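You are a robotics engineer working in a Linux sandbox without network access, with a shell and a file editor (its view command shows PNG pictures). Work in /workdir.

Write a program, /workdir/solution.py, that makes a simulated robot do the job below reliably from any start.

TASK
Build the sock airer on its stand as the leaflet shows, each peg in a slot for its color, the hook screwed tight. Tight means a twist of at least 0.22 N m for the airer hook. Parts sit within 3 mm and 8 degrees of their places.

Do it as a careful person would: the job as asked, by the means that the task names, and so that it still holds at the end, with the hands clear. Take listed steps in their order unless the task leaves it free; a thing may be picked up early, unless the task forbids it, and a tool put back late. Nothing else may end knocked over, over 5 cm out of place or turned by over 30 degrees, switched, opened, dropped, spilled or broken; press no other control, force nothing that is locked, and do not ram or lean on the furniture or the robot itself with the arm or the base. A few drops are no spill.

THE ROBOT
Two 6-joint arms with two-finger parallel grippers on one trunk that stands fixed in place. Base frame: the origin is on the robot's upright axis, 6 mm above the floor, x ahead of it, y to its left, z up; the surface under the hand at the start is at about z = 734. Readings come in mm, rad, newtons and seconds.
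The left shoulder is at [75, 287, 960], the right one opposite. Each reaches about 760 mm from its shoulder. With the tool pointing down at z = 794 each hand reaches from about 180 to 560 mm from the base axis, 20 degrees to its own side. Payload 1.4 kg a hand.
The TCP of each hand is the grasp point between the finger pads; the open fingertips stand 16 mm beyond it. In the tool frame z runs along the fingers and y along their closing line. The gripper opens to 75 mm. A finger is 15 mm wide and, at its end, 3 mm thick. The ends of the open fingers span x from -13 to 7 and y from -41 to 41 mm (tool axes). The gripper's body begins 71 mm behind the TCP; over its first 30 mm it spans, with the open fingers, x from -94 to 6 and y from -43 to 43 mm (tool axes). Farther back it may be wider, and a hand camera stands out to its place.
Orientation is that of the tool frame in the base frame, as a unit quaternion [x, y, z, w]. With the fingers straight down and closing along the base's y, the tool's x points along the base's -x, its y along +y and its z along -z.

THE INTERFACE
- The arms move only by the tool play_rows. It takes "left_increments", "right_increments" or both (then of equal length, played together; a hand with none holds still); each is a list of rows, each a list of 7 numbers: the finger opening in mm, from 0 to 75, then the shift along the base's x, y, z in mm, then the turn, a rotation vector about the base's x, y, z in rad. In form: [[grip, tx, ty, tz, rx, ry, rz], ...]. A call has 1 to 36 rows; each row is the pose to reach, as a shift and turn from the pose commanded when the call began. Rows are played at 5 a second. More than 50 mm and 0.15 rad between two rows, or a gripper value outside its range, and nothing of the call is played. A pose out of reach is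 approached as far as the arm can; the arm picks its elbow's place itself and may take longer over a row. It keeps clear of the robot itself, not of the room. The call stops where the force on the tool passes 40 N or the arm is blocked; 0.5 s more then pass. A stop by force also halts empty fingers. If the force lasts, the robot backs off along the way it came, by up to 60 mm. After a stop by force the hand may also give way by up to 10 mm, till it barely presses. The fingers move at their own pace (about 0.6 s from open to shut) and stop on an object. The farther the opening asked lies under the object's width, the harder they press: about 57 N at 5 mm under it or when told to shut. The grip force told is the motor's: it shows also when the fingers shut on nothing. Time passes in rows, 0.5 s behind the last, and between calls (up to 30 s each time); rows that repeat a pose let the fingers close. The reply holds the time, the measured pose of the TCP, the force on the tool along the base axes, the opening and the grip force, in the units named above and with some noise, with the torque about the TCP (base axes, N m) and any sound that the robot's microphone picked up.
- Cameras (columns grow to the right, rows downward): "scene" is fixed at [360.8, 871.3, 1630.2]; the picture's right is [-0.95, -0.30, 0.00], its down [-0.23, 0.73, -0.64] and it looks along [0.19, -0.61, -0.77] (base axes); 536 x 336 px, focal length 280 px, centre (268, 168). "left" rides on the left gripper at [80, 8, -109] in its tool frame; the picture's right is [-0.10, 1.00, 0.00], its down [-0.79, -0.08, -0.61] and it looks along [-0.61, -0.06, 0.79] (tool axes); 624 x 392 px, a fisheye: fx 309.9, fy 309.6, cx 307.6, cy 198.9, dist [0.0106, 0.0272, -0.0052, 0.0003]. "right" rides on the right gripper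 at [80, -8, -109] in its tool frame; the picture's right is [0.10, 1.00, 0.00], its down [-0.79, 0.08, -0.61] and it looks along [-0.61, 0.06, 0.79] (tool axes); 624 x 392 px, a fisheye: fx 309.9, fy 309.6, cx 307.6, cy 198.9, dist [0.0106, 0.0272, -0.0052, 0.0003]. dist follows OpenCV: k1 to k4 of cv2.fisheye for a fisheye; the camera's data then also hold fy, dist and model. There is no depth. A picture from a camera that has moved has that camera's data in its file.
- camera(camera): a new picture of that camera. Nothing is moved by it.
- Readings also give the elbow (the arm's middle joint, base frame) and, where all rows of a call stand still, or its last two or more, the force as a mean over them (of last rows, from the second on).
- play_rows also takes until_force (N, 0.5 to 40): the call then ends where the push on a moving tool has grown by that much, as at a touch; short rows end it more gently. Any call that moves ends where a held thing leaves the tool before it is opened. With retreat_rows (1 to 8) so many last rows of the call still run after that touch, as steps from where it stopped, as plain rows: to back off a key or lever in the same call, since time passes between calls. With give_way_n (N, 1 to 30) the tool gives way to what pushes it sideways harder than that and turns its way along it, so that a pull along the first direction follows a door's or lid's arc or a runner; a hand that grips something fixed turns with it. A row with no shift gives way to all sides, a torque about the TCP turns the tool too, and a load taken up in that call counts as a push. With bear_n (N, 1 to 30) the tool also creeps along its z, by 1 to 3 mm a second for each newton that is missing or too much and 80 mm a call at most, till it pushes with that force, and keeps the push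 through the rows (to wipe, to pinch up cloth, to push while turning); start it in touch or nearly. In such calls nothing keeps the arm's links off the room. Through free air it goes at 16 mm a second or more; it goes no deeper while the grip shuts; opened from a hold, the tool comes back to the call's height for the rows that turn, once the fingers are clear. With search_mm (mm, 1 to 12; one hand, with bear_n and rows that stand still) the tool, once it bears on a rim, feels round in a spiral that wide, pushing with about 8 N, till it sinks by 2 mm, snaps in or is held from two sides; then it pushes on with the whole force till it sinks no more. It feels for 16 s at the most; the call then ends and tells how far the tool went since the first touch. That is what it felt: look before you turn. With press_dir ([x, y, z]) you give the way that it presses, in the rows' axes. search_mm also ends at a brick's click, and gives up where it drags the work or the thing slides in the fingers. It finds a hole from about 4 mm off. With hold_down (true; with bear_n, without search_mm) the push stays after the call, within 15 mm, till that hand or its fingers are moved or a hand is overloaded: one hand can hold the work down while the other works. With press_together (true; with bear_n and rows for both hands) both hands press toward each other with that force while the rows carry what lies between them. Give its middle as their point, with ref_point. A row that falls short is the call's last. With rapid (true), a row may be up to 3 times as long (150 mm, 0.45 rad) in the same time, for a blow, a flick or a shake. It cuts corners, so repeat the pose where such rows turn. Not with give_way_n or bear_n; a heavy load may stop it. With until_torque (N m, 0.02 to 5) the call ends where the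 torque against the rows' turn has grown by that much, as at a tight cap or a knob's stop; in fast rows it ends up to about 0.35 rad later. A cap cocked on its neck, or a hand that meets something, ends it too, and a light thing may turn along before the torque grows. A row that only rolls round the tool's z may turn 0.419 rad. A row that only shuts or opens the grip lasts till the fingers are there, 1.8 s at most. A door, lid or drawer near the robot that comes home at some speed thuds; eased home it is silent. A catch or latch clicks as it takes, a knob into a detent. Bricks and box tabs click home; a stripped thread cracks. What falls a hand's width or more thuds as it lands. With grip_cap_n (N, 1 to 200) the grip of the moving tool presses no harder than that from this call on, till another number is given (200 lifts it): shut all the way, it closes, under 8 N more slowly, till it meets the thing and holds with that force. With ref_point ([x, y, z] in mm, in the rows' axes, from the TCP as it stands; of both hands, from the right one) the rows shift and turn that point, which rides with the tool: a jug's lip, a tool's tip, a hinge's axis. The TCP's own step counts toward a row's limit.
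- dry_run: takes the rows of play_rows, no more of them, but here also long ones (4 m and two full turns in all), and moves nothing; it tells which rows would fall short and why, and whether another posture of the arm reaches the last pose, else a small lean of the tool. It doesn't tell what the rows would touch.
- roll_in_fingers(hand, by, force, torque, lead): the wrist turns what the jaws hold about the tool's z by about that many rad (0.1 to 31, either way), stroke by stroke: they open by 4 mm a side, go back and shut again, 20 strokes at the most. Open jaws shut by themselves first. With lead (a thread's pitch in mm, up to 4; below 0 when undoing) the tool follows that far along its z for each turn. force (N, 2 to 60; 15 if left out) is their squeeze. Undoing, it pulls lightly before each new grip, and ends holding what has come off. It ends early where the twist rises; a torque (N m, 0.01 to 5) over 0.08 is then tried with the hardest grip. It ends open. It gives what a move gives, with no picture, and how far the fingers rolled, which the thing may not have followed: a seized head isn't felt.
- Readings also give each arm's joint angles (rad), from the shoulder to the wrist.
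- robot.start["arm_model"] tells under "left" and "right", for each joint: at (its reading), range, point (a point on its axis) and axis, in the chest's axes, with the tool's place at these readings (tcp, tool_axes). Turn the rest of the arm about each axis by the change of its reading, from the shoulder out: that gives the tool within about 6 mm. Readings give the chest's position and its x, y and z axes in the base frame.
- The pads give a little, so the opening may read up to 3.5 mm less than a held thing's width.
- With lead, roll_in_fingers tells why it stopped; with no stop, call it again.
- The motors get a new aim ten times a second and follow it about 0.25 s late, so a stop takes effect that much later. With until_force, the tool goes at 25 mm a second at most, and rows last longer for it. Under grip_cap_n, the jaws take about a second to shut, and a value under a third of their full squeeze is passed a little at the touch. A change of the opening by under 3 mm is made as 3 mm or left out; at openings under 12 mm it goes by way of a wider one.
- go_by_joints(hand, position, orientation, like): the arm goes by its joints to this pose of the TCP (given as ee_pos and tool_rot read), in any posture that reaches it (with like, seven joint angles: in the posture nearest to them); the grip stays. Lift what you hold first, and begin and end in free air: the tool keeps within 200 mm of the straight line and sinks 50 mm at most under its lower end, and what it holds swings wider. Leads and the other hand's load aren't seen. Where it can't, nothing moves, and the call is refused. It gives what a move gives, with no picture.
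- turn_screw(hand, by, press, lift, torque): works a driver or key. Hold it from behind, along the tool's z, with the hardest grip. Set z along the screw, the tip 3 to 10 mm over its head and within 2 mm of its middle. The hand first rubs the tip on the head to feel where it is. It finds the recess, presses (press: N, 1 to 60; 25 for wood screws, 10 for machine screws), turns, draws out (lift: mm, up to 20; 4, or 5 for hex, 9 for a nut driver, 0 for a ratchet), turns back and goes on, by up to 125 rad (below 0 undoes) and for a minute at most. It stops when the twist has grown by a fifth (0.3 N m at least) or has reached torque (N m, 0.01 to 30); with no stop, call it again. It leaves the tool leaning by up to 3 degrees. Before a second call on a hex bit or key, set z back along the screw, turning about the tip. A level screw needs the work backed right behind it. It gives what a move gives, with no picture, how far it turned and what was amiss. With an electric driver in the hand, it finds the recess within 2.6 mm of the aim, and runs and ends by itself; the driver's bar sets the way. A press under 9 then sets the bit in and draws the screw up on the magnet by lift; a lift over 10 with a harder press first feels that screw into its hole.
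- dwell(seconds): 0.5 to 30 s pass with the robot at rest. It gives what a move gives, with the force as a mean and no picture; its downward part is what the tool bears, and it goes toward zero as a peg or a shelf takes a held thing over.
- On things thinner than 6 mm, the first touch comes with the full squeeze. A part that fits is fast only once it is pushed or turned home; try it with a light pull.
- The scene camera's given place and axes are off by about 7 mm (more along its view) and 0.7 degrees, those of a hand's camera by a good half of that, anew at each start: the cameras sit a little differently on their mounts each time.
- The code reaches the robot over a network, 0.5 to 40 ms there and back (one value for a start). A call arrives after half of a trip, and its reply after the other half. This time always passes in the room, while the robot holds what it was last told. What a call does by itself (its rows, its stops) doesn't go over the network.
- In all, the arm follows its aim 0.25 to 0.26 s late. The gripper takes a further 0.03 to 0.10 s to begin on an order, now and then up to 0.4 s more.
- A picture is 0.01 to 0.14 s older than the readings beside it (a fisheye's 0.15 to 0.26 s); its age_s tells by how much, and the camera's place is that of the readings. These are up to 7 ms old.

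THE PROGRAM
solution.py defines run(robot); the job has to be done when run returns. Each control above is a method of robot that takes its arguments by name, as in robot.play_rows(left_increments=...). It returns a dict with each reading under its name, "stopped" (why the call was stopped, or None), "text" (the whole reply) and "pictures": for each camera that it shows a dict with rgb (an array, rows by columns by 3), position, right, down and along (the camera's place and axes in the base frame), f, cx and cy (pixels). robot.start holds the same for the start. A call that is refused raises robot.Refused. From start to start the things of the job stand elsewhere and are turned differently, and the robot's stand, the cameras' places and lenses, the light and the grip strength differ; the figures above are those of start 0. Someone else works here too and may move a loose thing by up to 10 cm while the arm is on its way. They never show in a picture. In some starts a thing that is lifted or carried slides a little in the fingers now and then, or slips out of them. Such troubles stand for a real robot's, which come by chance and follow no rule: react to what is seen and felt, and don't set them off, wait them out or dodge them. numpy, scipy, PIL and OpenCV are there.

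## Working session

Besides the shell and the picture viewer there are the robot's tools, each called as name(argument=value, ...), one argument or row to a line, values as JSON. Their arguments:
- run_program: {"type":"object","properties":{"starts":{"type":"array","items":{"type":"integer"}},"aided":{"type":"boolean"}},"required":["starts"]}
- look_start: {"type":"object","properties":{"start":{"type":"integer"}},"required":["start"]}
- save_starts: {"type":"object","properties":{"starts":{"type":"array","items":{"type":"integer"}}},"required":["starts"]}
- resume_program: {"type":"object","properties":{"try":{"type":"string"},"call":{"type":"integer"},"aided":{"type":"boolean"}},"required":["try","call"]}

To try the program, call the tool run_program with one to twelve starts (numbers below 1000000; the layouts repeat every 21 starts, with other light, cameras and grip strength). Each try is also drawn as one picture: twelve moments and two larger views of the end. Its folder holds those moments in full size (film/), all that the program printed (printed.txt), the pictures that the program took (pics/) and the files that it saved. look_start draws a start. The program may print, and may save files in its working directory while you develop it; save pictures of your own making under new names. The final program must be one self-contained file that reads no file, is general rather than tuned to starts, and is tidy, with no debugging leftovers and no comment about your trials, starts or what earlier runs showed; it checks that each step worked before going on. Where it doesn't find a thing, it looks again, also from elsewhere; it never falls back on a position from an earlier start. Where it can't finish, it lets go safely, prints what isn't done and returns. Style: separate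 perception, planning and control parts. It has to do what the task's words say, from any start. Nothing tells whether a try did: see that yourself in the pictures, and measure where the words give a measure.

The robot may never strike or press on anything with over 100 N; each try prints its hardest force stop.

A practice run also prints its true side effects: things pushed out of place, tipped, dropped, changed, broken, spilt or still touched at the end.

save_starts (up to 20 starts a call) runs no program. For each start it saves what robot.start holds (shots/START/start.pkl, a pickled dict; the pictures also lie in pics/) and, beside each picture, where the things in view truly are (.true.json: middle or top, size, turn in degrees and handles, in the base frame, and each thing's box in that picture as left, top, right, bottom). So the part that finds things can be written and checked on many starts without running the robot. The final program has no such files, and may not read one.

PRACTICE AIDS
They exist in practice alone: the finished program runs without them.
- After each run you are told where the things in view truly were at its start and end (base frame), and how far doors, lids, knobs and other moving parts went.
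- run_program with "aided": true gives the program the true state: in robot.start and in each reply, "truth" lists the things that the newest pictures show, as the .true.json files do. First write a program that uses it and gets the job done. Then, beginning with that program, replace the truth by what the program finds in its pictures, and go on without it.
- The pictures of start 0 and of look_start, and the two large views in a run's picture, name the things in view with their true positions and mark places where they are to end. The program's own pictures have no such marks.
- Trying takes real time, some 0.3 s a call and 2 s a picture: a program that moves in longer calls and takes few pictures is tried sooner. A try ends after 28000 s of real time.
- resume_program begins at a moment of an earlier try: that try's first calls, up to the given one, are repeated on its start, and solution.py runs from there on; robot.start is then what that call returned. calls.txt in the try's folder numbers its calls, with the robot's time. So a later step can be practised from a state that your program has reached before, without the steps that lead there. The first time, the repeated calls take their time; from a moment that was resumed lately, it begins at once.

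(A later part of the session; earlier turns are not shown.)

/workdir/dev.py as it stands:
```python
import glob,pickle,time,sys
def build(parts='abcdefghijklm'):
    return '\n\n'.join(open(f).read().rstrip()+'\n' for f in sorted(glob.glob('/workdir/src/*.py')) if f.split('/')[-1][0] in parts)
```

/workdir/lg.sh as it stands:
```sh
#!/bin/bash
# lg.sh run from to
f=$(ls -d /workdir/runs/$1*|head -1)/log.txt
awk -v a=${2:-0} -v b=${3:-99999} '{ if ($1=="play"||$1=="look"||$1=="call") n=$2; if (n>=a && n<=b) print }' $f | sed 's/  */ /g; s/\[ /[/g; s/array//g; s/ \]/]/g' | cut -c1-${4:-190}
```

```bash
cd /workdir && ls && ls runs | tail -12 && wc -l src/*.py && cat mk.py && cat sol_full.py && cat l2.sh
```

```text
__pycache__
ba.pkl
ba.py
dbg.py
dev.py
drops.py
dry.sh
dry2.sh
dry3.sh
e.py
ed.py
exp.py
geo.py
harness.py
held.pkl
jc.py
jm.py
kinfit.py
kinfit2.py
kinfit3.py
l2.sh
lay.py
lg.sh
lib0.py
meas.py
mk.py
mont.py
ns.py
off.py
pics
prides.pkl
prides2.pkl
runs
sfm.py
shots
sol_dev1.py
sol_full.py
sol_peg1.py
solution.py
src
src_034
src_037
src_040
src_042
src_043
src_044
src_045
src_046
src_v1
start0
t1.py
t10.py
t11.py
t12.py
t13.py
t14.py
t15.py
t16.py
t17.py
t18.py
t19.py
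t2.py
t20.py
t21.py
t22.py
t23.py
t24.py
t25.py
t26.py
t27.py
t28.py
t29.py
t3.out
t3.py
t30.py
t31.py
t32.py
t33.py
t4.py
t40.py
t41.py
t42.py
t43.py
t44.py
t45.py
t46.py
t47.py
t48.py
t49.py
t5.py
t50.py
t51.py
t52.py
t53.py
t54.py
t55.py
t56.py
t57.py
t58.py
t59.py
t6.py
t60.py
t61.py
t62.py
t63.py
t64.py
t7.py
t70.py
t71.py
t72.py
t73.py
t74.py
t75.py
t76.py
t77.py
t78.py
t79.py
t8.py
t80.py
t81.py
t82.py
t83.py
t84.py
t85.py
t86.py
t87.py
t88.py
t89.py
t9.py
t90.py
t91.py
v
w0.pkl
045_start2
045_start4
045_start6
045_start8
047_start14
047_start22
047_start24
047_start27
047_start31
047_start34
047_start35
047_start37
    99 src/a_geometry.py
   175 src/b_shapes.py
   217 src/c_arm.py
   186 src/d_pictures.py
   326 src/e_world.py
   339 src/f_detect.py
   129 src/g_space.py
   320 src/h_grasps.py
   238 src/j_control.py
   375 src/k_scout.py
   322 src/l_worker.py
   364 src/m_builder.py
  3090 total
"""builds the self-contained solution.py"""
import dev,re,ast
s=dev.build()
s=''.join(l for l in s.splitlines(True) if not re.match(r'\s*note\(',l))
assert 'note(' not in s;ast.parse(s)
open('solution.py','w').write(s);print(len(s.splitlines()),'lines')
import sys
sys.path.insert(0,'/workdir')
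from exp import *
import traceback
def run(robot):
    J,rob=begin(robot,Builder);verbose(rob);A.print=lambda *a:(log('PRINT',rob.calls,*a),print(rob.calls,*a))
    B=A.Builder;A.Builder=lambda r:(setattr(A,"Builder",B),J)[1]
    try: A.run(rob)
    except Exception: log(traceback.format_exc());raise
    finally: checkpoint(J,rob,'end')
#!/bin/bash
# notes only, plus BAD looks
/workdir/lg.sh $1 ${2:-0} ${3:-99999} ${4:-150} | grep -v "^ play\|^ truth\|^ grip True [0-3]\.\|^ gave\|^ loop" | awk '$1!="look" || $4=="BAD"'
```

```bash
cd /workdir && cat src/m_builder.py
```

```text
# =============================================================================
# The porter: gets a part to where it is wanted, whatever happens on the way.
# =============================================================================

BAR_SEATS = [flat_pose((x, 0, SPINE_HEIGHT), math.pi / 2) for x in (0, -NOTCH_PITCH, NOTCH_PITCH)]
SPINE_SEAT, COVER_SEAT = pose(Z * POST_TOP), pose(Z * (SPINE_HEIGHT + BAR_HEIGHT))
HOOK_SEAT = pose(Z * (SPINE_HEIGHT + BAR_HEIGHT + COVER_HEIGHT))
THREAD_LEAD_IN, PERCH = 3.0, 55.0
SQUARE_TOLERANCE = 0.6 * DEG
TIME_ALLOWED = 3600.0


class Porter(Worker):
    def ghosts(self):
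        """The airer's frame as it will stand."""
        world = self.world
        spine = world.placed(self.stand, SPINE_SEAT)
        parts = [(SPINE, np.eye(4)), (COVER, COVER_SEAT)] + [(BAR, seat) for seat in BAR_SEATS]
        return [(shape, spine @ world.sized(seat), world.scale) for shape, seat in parts]

    def under_airer(self, shape, place):
        points = apply(place, shape_balls(shape, self.world.scale)[:, :3])
        points[:, 2] = self.world.table + POST_TOP + SPINE_HEIGHT
        return Space(0, self.ghosts(), fixtures=()).box_distances(points).min() < 30

    def room_around(self, body, solids=()):
        """For each cell of the table, how far it is from the rim, from other bodies and from the hull of these solids."""
        world, top, free = self.world, self.top, self.table_top.copy()
        for other in world.bodies:
            if other is not body and (other.parent is None or other in self.pegs):
                free &= ~top.footprint(*world.solid(other))
        if solids:
            free &= ~top.region(np.vstack([apply(t, shape_balls(shape, scale)[:, :3]) for shape, t, scale in solids]))
        return cv2.distanceTransform(free.astype(np.uint8), cv2.DIST_L2, 5) * top.CELL

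    # ----- stations

    def source(self, body):
        place = self.world.pose_of(body)
        upright = place[2, 2] > UPRIGHT
        depth = PEG_REACH * self.world.scale if upright and body in self.pegs else np.clip(body.local[2, 3] - 20, 0, 35)
        return Station(body.parent, body.local, place, depth, play=HOOK_PLAY if upright and body is self.hook else JAW_PLAY, body=body)

    def seats(self, parent, local, depth, yaws=(0, math.pi)):
        turned = [local @ flat_pose((0, 0, 0), yaw) for yaw in yaws]
        return [Station(parent, one, self.world.placed(parent, one), depth * self.world.scale, rest=one) for one in turned]

    def cover_seats(self, parent, spine):
        """A cover that can't be put on at one go is laid on the bars beside its seat, where it can be taken anew in any way."""
        seats = self.seats(parent, spine @ COVER_SEAT, STUD_TOP - COVER_SEAT[2, 3])
        for offset in (-PERCH, PERCH) if self.cover.parent is not self.spine else ():
            seats += [replace(seat, cost=REGRASP_COST + 3) for seat in self.seats(parent, spine @ shifted(COVER_SEAT, Y * offset), 0)]
        return seats

    def slot_seats(self, parent, slot):
        """A peg may be let go before it is right down; it stays there and can be pressed home."""
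        seats = self.seats(parent, slot, PEG_REACH)
        for seat, height in itertools.product(seats[:], (8, 16, 25, 34)):
            local = shifted(seat.rest, Z * height)
            seats.append(Station(parent, local, self.world.placed(parent, local), seat.depth - height, 2 + height / 30, rest=seat.rest))
        return seats

    def spare_slots(self):
        """Only the rack's: a peg that is pulled out of the airer lifts that off its stand."""
        return [seat for slot, _ in RACK_SLOTS if not self.peg_in(self.rack, pose(slot)) for seat in self.seats(self.rack, pose(slot), PEG_REACH)]

    def stud_seats(self, parent, spine):
        """The hook is started on the stud with as long a turn as can be."""
        seats = []
        for turn in (175, 135, 100, 70):
            for seat in self.seats(parent, spine @ pose(Z * (STUD_TOP - THREAD_LEAD_IN)), THREAD_LEAD_IN, np.arange(0, 360, 15) * DEG):
                seat.turn, seat.cost, seat.play = turn * DEG, (175 - turn) / 50, HOOK_PLAY
                seats.append(seat)
        return seats

    def stops(self, body, attitudes, count=200):
        """Free places on the table, away from where the airer stands."""
        world = self.world
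        attitudes = [resting(body.shape, world.scale, r, np.zeros(2)) for r in attitudes]
        found = free_places(self.top, self.room_around(body, self.ghosts()), shape_balls(body.shape, world.scale), attitudes, self.hands, count)
        play = HOOK_PLAY if body is self.hook and attitudes[0][2, 2] > UPRIGHT else JAW_PLAY
        return [Station(None, local, world.placed(None, local), play=play,
                        cost=0.03 * max(0, 45 - left) + norm((local - world.pose_of(body))[:2, 3]) / 800) for local, left in found]

    def standing_stops(self, up):
        """Places where the lying hook can be stood up; it may be let go leaning a little."""
        stops = self.stops(self.hook, [rot(unit(np.cross(up, Z)) * lean * DEG) for lean in (0, -8, 8, -15, 15)], 600)
        for stop in stops:
            stop.cost += 15 * (1 - stop.local[2, 2])
            stop.righted = self.world.placed(None, settled(HOOK, self.world.scale, stop.local))
        return stops

    # ----- routes

    def plan(self, sources, goals, aside=False):
        """The legs that take one of the sources' bodies to a goal. With `aside`, the last leg has to wait until the frame stands."""
        world, body, arms = self.world, sources[0].body, list(self.hands)
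        holder = self.hands.get(body.parent)
        attitude = (holder.taken_from if holder else sources[0].place)[:3, :3]
        upright = attitude[2, 2] > UPRIGHT
        grasps = Grasps.of(pinches_of(body.shape, world.scale, attitude[2]) + ([holder.grasp] if holder else []),
                           [] if upright else pinches_of(body.shape, world.scale, Z))
        without = [body] if all(source.body is body for source in sources) else []
        space, later = self.space(without), self.space(without, self.ghosts()) if aside else None
        waiting = [replace(source, cost=source.cost + 3 * OVERHANG_COST * self.under_airer(body.shape, source.place))
                   for source in sources if not holder] if aside else sources
        cost, legs = plan_route(arms, grasps, later or space, waiting, goals)
        if cost > REGRASP_COST + 1 and not (holder and legs):
            stops = self.spare_slots() if body in self.pegs else []
            if body is self.hook and not upright:
                stops += self.standing_stops(attitude[2])
            if not (body in self.pegs and upright):
                stops += self.stops(body, [settled(body.shape, world.scale, pose(r=attitude))[:3, :3]])
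            cost, legs = min((cost, legs), plan_route(arms, grasps, space, sources, goals, stops, later), key=lambda route: route[0])
            if not legs and isinstance(body.parent, Body):
                cost, legs = plan_route(arms, grasps, space, sources, goals, stops, reserve=0.5)
        note('route', body.name, '%.1f' % cost, [(leg.arm.side, '%.0f' % np.degrees(np.arccos(-leg.grasp[2, 2])), 'w%.0f' % leg.width, leg.grasp[:3, 3], leg.goal.place[:3, 3], leg.goal.cost) for leg in legs])
        return legs

    def slide(self, body, goals, aside):
        """Pushes a part that no hand can take toward a place where one can. The hook rolls as it likes, and is just brought nearer."""
        source, room, moves = self.source(body), self.room_around(body), 1 if body is self.hook else 4
        routes = push_routes(list(self.hands), self.space([body]), self.world.solid(body), lambda points: room[self.top.cells(points)], moves)
        if not routes:
            raise Stuck(f'no hand gets at the {body.name}')
        options = [replace(source, place=place, cost=cost, push=push) for cost, place, push in routes]
        legs = self.plan(options, goals, aside) if moves > 1 else []
        push = (legs[0].source if legs else options[0]).push
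        note('push', push.contact, push.way, push.in_loop, push.touch[0].side)
        self.shove(body, push)

    def advance(self, bodies, goals, aside=False):
        """Moves one of the bodies one leg toward a goal. Returns it if it has got there or, with `aside`, can wait where it is."""
        astray = [body for body in bodies if not self.knows(body) or isinstance(body.parent, Arm) or body.local[2, 2] < 0.99]
        bodies = sorted(astray, key=self.knows)[-1:] or bodies
        self.find(bodies[0])
        goals = goals()
        legs = self.plan([self.source(body) for body in bodies], goals, aside)
        if not legs:
            if isinstance(bodies[0].parent, Arm):
                self.set_down(self.hands[bodies[0].parent])
            elif bodies[0].parent:
                raise Stuck(f'no hand gets the {bodies[0].name} to its place')
            else:
                self.slide(bodies[0], goals, aside)
            return None
        if aside and len(legs) == 1:
            return bodies[0]
        hand, body, goal = self.hands[legs[0].arm], legs[0].source.body, legs[0].goal
        if not hand.held:
            hand.taken_from = legs[0].source.place
            with self.attempt_at(legs[0].source.place @ legs[0].grasp):
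                self.take(hand, legs[0])
            if not plan_route([hand.arm], Grasps.of([hand.grasp]), self.space(), [self.source(body)], [goal])[1]:
                goal = next((leg.goal for leg in self.plan([self.source(body)], goals, aside)), goal)
        self.deliver(hand, goal)
        return body if goal in goals else None

    def deliver(self, hand, goal):
        with self.attempt_at(goal.place @ hand.hold):
            self.put(hand, goal)
            self.let_go(hand, goal)

    @contextlib.contextmanager
    def attempt_at(self, tool):
        try:
            yield
        except Trouble:
            self.mishaps.append(tool)
            raise

    def set_down(self, hand):
        """Lays what a hand holds on the table, as it comes."""
        world, body = self.world, hand.held
        attitudes = [rot(Y * pitch * DEG) @ DOWN @ body.local[:3, :3] for pitch in range(-50, 21, 10)]
        stops = self.stops(body, attitudes, 400)
        for stop in stops:
            stop.cost += apply(stop.local, body.shape.bounds.mean((0, 1)))[2] / 10
        legs = plan_route([hand.arm], Grasps.of([hand.grasp]), self.space(), [self.source(body)], stops)[1]
        if not legs:
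            raise Stuck(f'there is no room to put the {body.name} down')
        self.deliver(hand, legs[0].goal)

    def insist(self, step, tries=12):
        """Repeats a step until it returns something."""
        reason = 'it takes too many moves'
        for attempt in range(tries):
            if attempt > 1 and max(hand.reply['time_s'] for hand in self.hands.values()) > TIME_ALLOWED:
                raise OutOfTime(f'time is up and {reason}')
            try:
                result = step()
                if result:
                    return result
            except (Trouble, self.robot.Refused) as trouble:
                reason = trouble
                print(f'Trying again: {trouble}')
                self.back_off()
        raise Stuck(reason)

    def back_off(self):
        for hand in set(self.hands.values()) - self.parked:
            if self.space().clearance(hand.tool, self.balls(hand)) < 20:
                with contextlib.suppress(Trouble, self.robot.Refused):
                    hand.rise(HOVER + 8)


# =============================================================================
# The builder: the leaflet's steps.
# =============================================================================

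class Builder(Porter):
    def clear_site(self):
        """Moves the loose parts to where they can be taken from once the frame stands over the table."""
        def bar_seats():
            return [one for seat in BAR_SEATS for one in self.seats(self.stand, SPINE_SEAT @ seat, STUD_TOP - seat[2, 3])]

        waiting = [(self.hook, lambda: self.stud_seats(self.stand, SPINE_SEAT)), *((bar, bar_seats) for bar in self.bars),
                   (self.cover, lambda: self.cover_seats(self.stand, SPINE_SEAT))]
        for body, goals in 2 * waiting:
            with contextlib.suppress(Stuck):
                self.insist(lambda: self.advance([body], goals, aside=True), 7)
            self.empty_hands()

    def fit_spine(self):
        self.insist(lambda: self.advance([self.spine], lambda: self.seats(self.stand, SPINE_SEAT, POST_PIN_TOP - POST_TOP)))

    def fit_bars(self):
        bars = list(self.bars)
        for seat, top in zip(BAR_SEATS, (STUD_TOP, SIDE_PIN_TOP, SIDE_PIN_TOP)):
            bars.remove(self.insist(lambda: self.advance(bars, lambda: self.seats(self.spine, seat, top - SPINE_HEIGHT))))

    def fit_cover(self):
        cover = self.cover
        self.insist(lambda: self.advance([cover], lambda: self.cover_seats(self.spine, np.eye(4))) and abs(cover.local[1, 3]) < PERCH / 2)

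    def screw_hook(self):
        world, hook = self.world, self.hook
        if not (self.knows(hook) and hook.parent is self.spine or self.advance([hook], lambda: self.stud_seats(self.spine, np.eye(4)))):
            return False
        plan = plan_strokes(list(self.hands), self.space([hook]), world.placed(self.spine, HOOK_SEAT)[:3, 3] + 2 * Z, world.scale)
        if not plan:
            raise Stuck('no hand can turn the hook')
        note('strokes', plan[0].side, np.degrees(np.arccos(-plan[1][2, 2])), np.degrees(plan[3:]))
        hand = self.hands[plan[0]]
        try:
            tight = any(self.stroke(hand, *plan[1:]) for _ in range(25))
        finally:
            hand.rise(HOVER + 8)
            self.confirm(hand, hook)
        return tight and hook.local[2, 3] - HOOK_SEAT[2, 3] < SEAT_TOLERANCE

    def fit_hook(self):
        self.insist(self.screw_hook)

    def fill_slot(self, parent, slot, pegs):
        """Does the next thing that it takes to get one of the pegs right down into a slot. Returns the peg once it is."""
        for peg in pegs:
            self.find(peg)
        peg = self.peg_in(parent, slot)
        if not peg or self.pride(peg) > PEG_REACH - LOOSE_LENGTH:
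            self.advance([peg] if peg else pegs, lambda: self.slot_seats(parent, slot))
        elif self.pride(peg) > SEAT_TOLERANCE:
            self.press_home(peg)
        else:
            return peg
        return None

    def fit_pegs(self, colour):
        """Fills the slots of one colour from the back to the front, so that no peg stands in the way of the next."""
        def order(entry):
            x, y, _ = (inv(self.bench()) @ self.world.placed(*entry[:2]))[:3, 3]
            return 0.2 * abs(x) - y

        slots = [entry[:2] for entry in sorted(self.slots(), key=order) if entry[2] == colour]
        spare = [peg for peg in self.pegs if peg.shape is PEGS[colour]]
        for slot in slots:
            spare = [peg for peg in spare if not any(self.peg_in(*one) is peg for one in slots)]
            pegs = [self.peg_in(*slot)] if self.peg_in(*slot) else spare
            try:
                if pegs:
                    self.insist(lambda: self.fill_slot(*slot, pegs), 16)
            except Stuck as reason:
                print(f'Leaving a slot for later: {reason}')
                self.empty_hands()
                spare = [peg for peg in spare if self.knows(peg) and peg.parent is self.rack]

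    def open_slots(self):
        """Looks the airer over, and counts the slots without a peg of their colour right down."""
        world = self.world
        self.shake_frame()
        views = [view for x in (-80, 80) for view in self.look_around(apply(self.bench(), (x, 0, POST_TOP + STUD_TOP)), 3)]
        for peg in self.pegs:
            if self.knows(peg) and peg.parent and peg.root is self.stand:
                parent, slot = peg.parent, self.slot_of(peg)
                world.lose(peg)
                self.find_in_slot(peg, parent, slot, views)
                note('inspected', self.knows(peg), peg.local[:3, 3])
        pegs = [(self.peg_in(parent, slot), colour) for parent, slot, colour in self.slots() if colour]
        return sum(not peg or peg.shape is not PEGS[colour] or self.pride(peg) > SEAT_TOLERANCE for peg, colour in pegs)

    def make_good(self):
        for attempt in range(3):
            count = self.open_slots()
            if not count:
                return
            for colour in PEGS if attempt < 2 else ():
                self.fit_pegs(colour)
        raise Stuck(f'{count} of the slots lack their peg')

    def square_bar(self, bar):
        """Turns a bar to the middle of its play in the notch, if the pegs have left it askew. Tells whether it is there."""
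        world, askew = self.world, wrap(yaw_of(bar.local) - math.pi / 2, math.pi)
        note('askew %.2f' % (askew / DEG))
        if abs(askew) < SQUARE_TOLERANCE:
            return True
        square = bar.local @ flat_pose((0, 0, 0), -askew)
        station = Station(self.spine, square, world.placed(self.spine, square), play=2 * JAW_PLAY, body=bar)
        grasps = Grasps.of([one for one in pinches_of(BAR, world.scale, Z) if abs(one[0][0, 3]) > 0.8 * OUTER_SLOT * world.scale])
        legs = plan_route(list(self.hands), grasps, self.space([bar]), [station], [station])[1]
        if not legs or not self.knows(bar):
            raise Stuck('no hand gets at it')
        with self.attempt_at(station.place @ legs[0].grasp):
            self.guide(legs[0])
        return False

    def square_bars(self):
        for bar in 2 * self.bars:
            try:
                self.insist(lambda: self.square_bar(bar), 4)
            except Stuck as reason:
                print(f'A cross bar is left a little askew: {reason}')

    def empty_hands(self):
        for hand in self.hands.values():
            self.insist(lambda: not hand.held or self.set_down(hand), 4)

    def withdraw(self):
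        self.empty_hands()
        for hand in self.hands.values():
            self.insist(lambda: self.park(hand) or True, 3)

    def steps(self):
        return [('looking round', lambda: self.insist(lambda: self.survey() or True, 3)),
                ('clearing the site', self.clear_site), ('the spine on the stand', self.fit_spine),
                ('the cross bars', self.fit_bars), ('the cover strip', self.fit_cover), ('the hook screwed tight', self.fit_hook),
                ('the yellow pegs', lambda: self.fit_pegs(YELLOW)), ('the blue pegs', lambda: self.fit_pegs(BLUE)),
                ('the red pegs', lambda: self.fit_pegs(RED)), ('every peg seen in its slot', self.make_good),
                ('the cross bars set square', self.square_bars)]


def run(robot):
    builder = Builder(robot)
    steps = builder.steps()
    try:
        while steps:
            steps[0][1]()
            print(f'Done: {steps.pop(0)[0]}')
    except Exception as reason:  # whatever it is, the hands still have to let go and clear
        note(__import__('traceback').format_exc())
        print(f'Not done, as {reason}: ' + ', '.join(name for name, _ in steps))
    try:
        builder.withdraw()
    except (Stuck, OutOfTime) as reason:
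        print(f'The hands are not clear, as {reason}')
```

```bash
cd /workdir && cat src/h_grasps.py
```

```text
# =============================================================================
# Planning 2: ways to hold a part, and which of them take it from where it is to where it belongs.
# =============================================================================

JAW_PLAY, HOOK_PLAY, HOVER = 12.0, 30.0, 22.0
TIP_REACH, TIP_HALF_WIDTH, MOST_TILT = 15.5, 6.0, 64
HANDY_REACH, FINGER_REACH, PUSH_LENGTHS = 440.0, 740.0, (35, 70, 120)
REGRASP_COST, OVERHANG_COST, MISHAP_COST, TILTED_TURN_COST, MOST_LEGS = 3.0, 5.0, 0.7, 7.0, 4


@dataclass
class Grasps:
    """Tool poses in the part's frame, what speaks against each, and the part's width between the pads."""
    tools: np.ndarray
    costs: np.ndarray
    widths: np.ndarray
    upright_only: np.ndarray

    @staticmethod
    def of(found, upright_only=()):
        every = [*upright_only, *found]
        return Grasps(*(np.array([one[k] for one in every]) for k in range(3)), np.arange(len(every)) < len(upright_only))


def pinches(point, closing, width, rooms, cost=0.0, step=4):
    """Pinches about a point, tilted about the closing line. For each (up, room), the tips stay within that room under the point."""
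    up = unit(rooms[0][0] - closing * (closing @ rooms[0][0]))
    for y, tilt in itertools.product((closing, -closing), np.arange(-MOST_TILT, MOST_TILT + 1, step) * DEG):
        r = np.c_[np.cross(y, -up), y, -up] @ rot(Y * tilt)
        backs = [TIP_REACH + (TIP_HALF_WIDTH * abs(way @ r[:, 0]) - room) / -(way @ r[:, 2]) for way, room in rooms if way @ r[:, 2] < -0.4]
        yield pose(point - max([3.0, *backs]) * r[:, 2], r), cost + 0.8 * (tilt + 10 * DEG) ** 2, width


def pinches_of(shape, scale, up):
    """How a part can be pinched while this direction of its frame points up."""
    found = []
    if shape is HOOK:
        point, width, on_face = scale * Z * KNOB_HEIGHT / 2, 1.93 * scale * KNOB_RADIUS, (Z, scale * KNOB_HEIGHT / 2 - 3)
        if up[2] > UPRIGHT:
            for closing in ring(1, 0)[2:5]:
                found += pinches(point, closing, width, [on_face])
        else:
            for lean in (0, -15 * DEG, 15 * DEG):
                room = scale * KNOB_RADIUS - 5 - 20 * abs(lean)
                found += pinches(point, rot(Z * lean) @ unit(np.cross(up, Z)), width, [(up, room), on_face], 3 * abs(lean))
            found += pinches(scale * Z * KNOB_TOP / 2 + 9 * unit(up * (1, 1, 0)), Z, scale * KNOB_TOP, [(up, 4.5)], 0.8)
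    elif shape in PEGS.values():
        size = scale * np.array(CAP)
        for k, closing in enumerate((X, Y)):
            if abs(up[k]) < 0.75:
                rooms = [(up, size[1 - k] / 2 - 2)] * int(up[2] < UPRIGHT) + [(Z, size[2] / 2 - 3.5)]
                found += pinches(Z * size[2] / 2, closing, size[k], rooms, cost=1 - k)
    elif abs(up[1]) < up[2]:
        size = scale * (shape.bounds[0, 1] - shape.bounds[0, 0])
        for x in np.linspace(9 - size[0] / 2, size[0] / 2 - 9, 2 * round(size[0] / 30) + 1):
            found += pinches(np.array([x, 0, size[2] / 2]), Y, size[1], [(up, size[2] / 2 - 2)], (x / 110) ** 2, 8)
    alone = Space(-np.inf, [(shape, np.eye(4), scale)], fixtures=())
    return [one for one in found if alone.clearance(one[0], gripper_balls(one[2] + JAW_PLAY)) > 1.5]


@dataclass(eq=False)
class Station:
    """Where a part is taken or let go."""
    parent: object  # None is the table; an arm already holds the part
    local: np.ndarray
    place: np.ndarray
    depth: float = 0.0  # over which pins or a slot guide the part
    cost: float = 0.0
    play: float = JAW_PLAY
    body: Body = None
    turn: float = 0.0  # that the part has to be given there, clockwise
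    rest: np.ndarray = None  # where it comes to rest on its parent
    push: object = None  # the first of the pushes that get it there
    righted: np.ndarray = None  # where it stands after being let go leaning

    @property
    def lift(self):
        return self.depth + HOVER

    def tools(self, grasps, which, step):
        """The tool's poses for some of the grasps, over the part's turn."""
        turned = [nudged(self.place, np.r_[0, 0, 0, -Z * turn]) for turn in np.linspace(0, self.turn, 1 + math.ceil(self.turn / step))]
        tools = np.array(turned)[:, None] @ grasps.tools[which]
        return tools if self.righted is None else np.where(grasps.upright_only[which, None, None], self.righted @ grasps.tools[which], tools)


@dataclass
class Leg:
    arm: Arm
    grasp: np.ndarray
    width: float
    source: Station
    goal: Station


def strain(arm, tools, reserve=1.0):
    """What speaks against these tool poses; infinite out of reach. The reserve is for a part that shifts in the fingers."""
    q = arm.readings_for(tools, 1)
    slack, lean = arm.slack(q), np.abs(q[..., 4] - math.pi / 2)
    wrist, room = np.linalg.norm((arm.chain(q)[..., 3, :] - arm.foot)[..., :2], axis=-1), np.zeros(slack.shape)
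    room[slack > 0] = arm.self_room(q[slack > 0])
    cost = 2 * np.maximum(0, 0.9 - q[..., 2]) + 3 * np.maximum(0, 0.25 - slack) + 0.3 * lean ** 2 + 3 * np.maximum(0, lean - 1)
    within = (slack > 0.02 + 0.04 * reserve) & (q[..., 2] > ELBOW_BENT + 0.12 * reserve) & (wrist > 170) & (room > 17 + 8 * reserve)
    return np.where(within, cost + 0.04 * np.maximum(0, 60 - room), np.inf)


def room_for(space, arm, gap, tool, lift):
    """The gripper's clearance at a pose and straight above it. The fingertips may come a little closer."""
    balls = gripper_balls(gap, arm.sign)
    tips = balls[:, 2] > 8
    room = space.clearance(tool, balls[tips]) + 1
    for height in np.linspace(0, lift, 2 + int(lift / 25)):
        if room > 0:
            room = min(room, space.clearance(shifted(tool, Z * height), balls[~tips]))
    return room


def cheapest_chain(table, first, between, last, direct):
    """The cost and the (station, way, station) legs of the best chain in a table of costs by station and way of holding."""
    rows, arrived, trail, best = first, np.zeros(len(first)), [], (np.inf, [])
    for _ in range(MOST_LEGS):
        options = arrived[:, None] + table[rows]
        holding, origin = options.min(0), rows[options.argmin(0)]
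        ends = holding + table[last]
        if ends.min() < best[0] and (trail or direct):
            goal, way = np.unravel_index(ends.argmin(), ends.shape)
            legs = [(origin[way], way, last[goal])]
            for earlier_origin, ways in trail[::-1]:
                way = ways[legs[0][0] - between[0]]
                legs.insert(0, (earlier_origin[way], way, legs[0][0]))
            best = ends.min(), legs
        if not len(between) or best[0] < holding.min() + REGRASP_COST:
            break
        options = holding + table[between]
        trail.append((origin, options.argmin(1)))
        rows, arrived = between, options.min(1) + REGRASP_COST
    return best


def cost_table(arms, grasps, space, stations, reserve):
    """What speaks against each way of holding at each station, as far as that can be told without looking for collisions."""
    balls = gripper_balls(grasps.widths.min() + JAW_PLAY)[-40:]
    heights = np.array([apply(tool, balls[:, :3]) for tool in grasps.tools])
    table = np.full((len(stations), len(arms), len(grasps.tools)), np.inf)
    for rows, station in zip(table, stations):
        up = station.place[2]
        fit = ((heights @ up[:3] + up[3] - balls[:, 3]).min(1) > space.floor) & ~(grasps.upright_only & (up[2] < UPRIGHT))
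        if station.turn:
            fit &= -grasps.tools[:, 2, 2] > math.cos(MOST_TILT * DEG)
        tools = station.tools(grasps, fit, 1.1)
        costs = grasps.costs[fit] / 2 + station.cost + MISHAP_COST * space.risk(tools[0]) ** 2
        costs += TILTED_TURN_COST * (1 + tools[0, :, 2, 2]) * (station.turn > 0)
        tools = np.r_[tools, shifted(tools[:1], Z * station.lift)]
        rows[:, fit] = [strain(arm, tools, reserve).max(0) + costs for arm in arms]
    return table.reshape(len(stations), -1)


def plan_route(arms, grasps, space, sources, goals, stops=(), later_space=None, reserve=1.0):
    """The cost and the legs of the best way from a source to a goal, by way of stops where needed.

    A source on an arm is held with the last of the grasps.
    With a later space, the part has to go to a stop first, and all but its first pick-up has to fit into that space.
    """
    if not goals or not sources or not len(grasps.tools):
        return np.inf, []
    stations, count, checked = [*sources, *goals, *stops], len(grasps.tools), set()
    first, last, between = np.split(np.arange(len(stations)), [len(sources), len(sources) + len(goals)])
    reserve *= not isinstance(sources[0].parent, Arm)
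    table = cost_table(arms, grasps, space, stations, reserve)
    if not reserve:
        way = (arms.index(sources[0].parent) + 1) * count - 1
        table[0], table[0, way] = np.inf, 0
        checked.add((0, way))
    while True:
        cost, legs = cheapest_chain(table, first, between, last, direct=not later_space)
        unchecked = {(k, way) for a, way, b in legs for k in (a, b)} - checked
        if not unchecked:
            return cost, [Leg(arms[way // count], grasps.tools[way % count], grasps.widths[way % count], stations[a], stations[b])
                          for a, way, b in legs]
        checked |= unchecked
        for k, way in unchecked:
            station, (arm, grasp) = stations[k], divmod(way, count)
            room = functools.partial(room_for, space if k in first else later_space or space, arms[arm], grasps.widths[grasp] + station.play)
            tools = station.tools(grasps, [grasp], 0.3)[:, 0]
            least = min(room(tool, station.lift) for tool in tools)
            cost = 0.12 * max(0, 10 - least) + OVERHANG_COST * (room(tools[0], 130) < min(2, least - 2))
            table[k, way] += cost if least > 3 * reserve - 1 else np.inf


def plan_strokes(arms, space, centre, scale):
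    """For the knob of a hook at this place: the arm, the grasp and the run of yaws that turn it farthest at one go."""
    yaws, best = np.arange(0, 360, 6) * DEG, (-np.inf, None)
    for arm, (grasp, cost, width) in itertools.product(arms, pinches_of(HOOK, scale, Z)):
        if grasp[1, 1] < 0.99:
            continue
        tools = poses(centre, turns(2, yaws)) @ grasp
        free = strain(arm, tools) < 1.45
        free[free] = [room_for(space, arm, width + HOOK_PLAY, tool, 0) > 2 for tool in tools[free]]
        runs = [np.argmin(np.r_[np.roll(free, -k), False]) for k in range(len(yaws))]
        k = np.argmax(runs)
        span = (runs[k] - 1) * yaws[1]
        if span > 0.6 and min(span, math.pi) - cost > best[0]:
            spare = max(0, span - math.pi - 0.2) / 2
            best = min(span, math.pi) - cost, (arm, grasp, width, yaws[k] + spare, yaws[k] + span - spare)
    return best[1]


def plan_touch(arms, space, points, way, beside=None):
    """The arm and the pose in which shut fingers best touch one of the points from above and can follow a way from there.

    What is in the space `beside` has to be missed only at the start.
    """
    pitch, lean, roll = grid(np.arange(-32, 65, 6) * DEG, np.arange(-30, 31, 15) * DEG, np.arange(-90, 91, 45) * DEG)
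    options = []
    for arm, (rank, point) in itertools.product(arms, enumerate(points)):
        r = turns(2, math.atan2(*(point - arm.foot)[1::-1])) @ turns(1, -pitch) @ turns(0, lean) @ turns(2, roll) @ DOWN
        tools = poses(point + np.outer(np.abs(r[:, 2]) @ (TIP_HALF_WIDTH, 2, 0), Z) - (TIP_REACH - 0.5) * r[..., 2], r)
        costs = strain(arm, shifted(tools, np.array([0 * Z, Z * HOVER, way, way + Z * HOVER])[:, None]), 0.5).max(0)
        costs += 0.15 * rank + 1 + r[:, 2, 2] + 0.2 * np.abs(roll)
        options += [(cost, arm, tool) for cost, tool in zip(costs, tools) if np.isfinite(cost)]
    for _, arm, tool in sorted(options, key=lambda option: option[0]):
        balls = gripper_balls(0, arm.sign)
        path = shifted(tool, np.r_[np.linspace(way, 0 * Z, 2 + int(norm(way) / 20)), [Z * HOVER, way + Z * HOVER]])
        if all(space.clearance(one, balls[balls[:, 2] < 3]) > 3.5 for one in path) and not (beside and beside.clearance(tool, balls) < -2.5):
            return arm, tool
    return None


def free_places(top, room, balls, attitudes, arms, count):
    """Poses for a part on the table, picked from all over the cells that have room and are in easy reach; with each, the room it leaves."""
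    rng = np.random.default_rng(0)
    handy = [np.abs(np.linalg.norm(top.xy - arm.foot[:2], axis=-1) - HANDY_REACH) < 190 for arm in arms]
    cells = np.argwhere((room > 30) & np.any(handy, 0))
    if not len(cells):
        return []
    centres = top.xy[tuple(cells[rng.integers(len(cells), size=60 * count)].T)]
    places = (poses(np.c_[centres, np.zeros(len(centres))], turns(2, rng.uniform(0, 2 * math.pi, len(centres))))
              @ np.array(attitudes)[rng.integers(len(attitudes), size=len(centres))])
    points = np.einsum('nij,kj->nki', places[:, :2, :3], balls[:, :3]) + places[:, None, :2, 3]
    left = room[top.cells(points @ (1, 1j))].min(1)
    return [(places[k], left[k]) for k in np.flatnonzero(left >= 18)[:count]]


@dataclass
class Push:
    """A fingertip's way over the table from where it meets a part, and the part's pose after it."""
    contact: np.ndarray
    way: np.ndarray
    place: np.ndarray
    in_loop: bool = False
    touch: tuple = None  # the arm and the tool's first pose


def pushes(filling, place, floor, room_at, step=5):
    """The pushes that there is room for, with places in the table's plane as complex numbers. Pushed off its middle, a part turns."""
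    points = apply(place, filling) @ (1, 1j, 0)
    middle = points.mean()
    points = points - middle
    gyration, needed, rows = np.abs(points).mean() ** 2, np.minimum(room_at(middle + points[::5]) - 3, 12), []
    for normal in np.exp(0.5j * np.angle((points ** 2).mean())) * 1j ** np.arange(4):
        depth, half = (points / -normal).real.max(), (points / normal).imag.max()
        for offset, slant in grid(half * np.linspace(-0.85, 0.85, 7) if half > 25 else [0], (0, -0.4, 0.4) if depth < 20 else [0]).T:
            rows.append((normal, normal * np.exp(1j * slant), middle + 1j * normal * offset, depth / math.cos(slant), half))
    normal, way, start, depth, half = np.array(rows).T
    centre, turn, free = middle, 0.0, True
    for length in range(step, max(PUSH_LENGTHS) + 1, step):
        facing = normal * np.exp(1j * turn)
        lever, move = ((start + length * way - centre) / facing).imag, step * way / facing
        ahead = move.real * gyration / (gyration + lever ** 2)
        centre, turn = centre + facing * (ahead + 1j * np.clip(move.imag, -ahead / 2, ahead / 2)), turn - ahead * lever / gyration
        free &= (np.abs(lever) < half.real) & (room_at(centre[:, None] + np.outer(np.exp(1j * turn), points[::5])) > needed).all(1)
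        for k in np.flatnonzero(free) if length in PUSH_LENGTHS else ():
            contact, shift, before, after = (np.array([z.real, z.imag, 0]) for z in (start[k] - depth[k] * way[k], length * way[k], middle, centre[k]))
            yield Push(contact + Z * floor, shift, flat_pose(after, turn[k]) @ shifted(place, -before))


def tows(place, scale, floor, room_at):
    """The ways in which a fingertip in the lying hook's loop can draw it along. The knob trails behind."""
    loop, knob = (apply(place, Z * scale * height) * (1, 1, 0) + Z * floor for height in (LOOP_HEIGHT, KNOB_TOP / 2))
    for way in np.vstack([ring(length, 0) for length in PUSH_LENGTHS]):
        rooms = room_at(np.linspace([loop, knob], [loop + way, knob + way], 8) @ (1, 1j, 0))
        if (rooms > np.minimum(rooms[0] - 3, 30)).all():
            turn = np.angle((loop + way - knob) @ (1, 1j, 0) / ((loop - knob) @ (1, 1j, 0)))
            yield Push(loop, way, flat_pose(loop + way, turn) @ shifted(place, -loop), in_loop=True)


def push_routes(arms, space, solid, room_at, moves, most=130):
    """(cost, pose, first push) for places that a part can be pushed to in so many moves, the most promising first."""
    def distance(point):
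        return min(norm((point - arm.foot)[:2]) for arm in arms)

    def drawback(route):
        points = apply(route[1], filling[::10])
        return route[0] + abs(distance(points.mean(0)) - HANDY_REACH) / 20 - np.minimum(room_at(points @ (1, 1j, 0)), 80).mean() / 10

    def touch_for(push):
        if push.in_loop:
            return plan_touch(arms, space, [push.contact], push.way)
        starts = [push.contact + Z * up - back * unit(push.way) for up in heights for back in (9, 17, 28)]
        return plan_touch(arms, space, starts, push.way, Space(-np.inf, [solid], fixtures=()))

    shape, place, scale = solid
    filling, routes, frontier, seen = scale * shape.filling(), [], [(0.0, place, None)], set()
    has_loop = shape is HOOK and place[2, 2] < UPRIGHT
    heights = scale * np.array((8, 14, 19) if has_loop else (5,) if shape is HOOK else (0,))
    for _ in range(moves):
        fresh = []
        for cost, start, first in frontier:
            for push in (*(tows(start, scale, space.floor, room_at) if has_loop else ()), *pushes(filling, start, space.floor, room_at)):
                cell = tuple((difference(push.place, place) / (25, 25, 1, 1, 1, 0.3)).round())
                if cell in seen or distance(push.contact) > FINGER_REACH:
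                    continue
                push.touch = first.touch if first else touch_for(push)
                if push.touch:
                    seen.add(cell)
                    effort = 0.8 * (not push.in_loop) + norm(push.way) / 150 + (0 if first else space.risk(push.touch[1]))
                    fresh.append((cost + effort, push.place, first or push))
        frontier = sorted(fresh, key=drawback)[:most]
        routes += frontier
    return sorted(routes, key=drawback)
```

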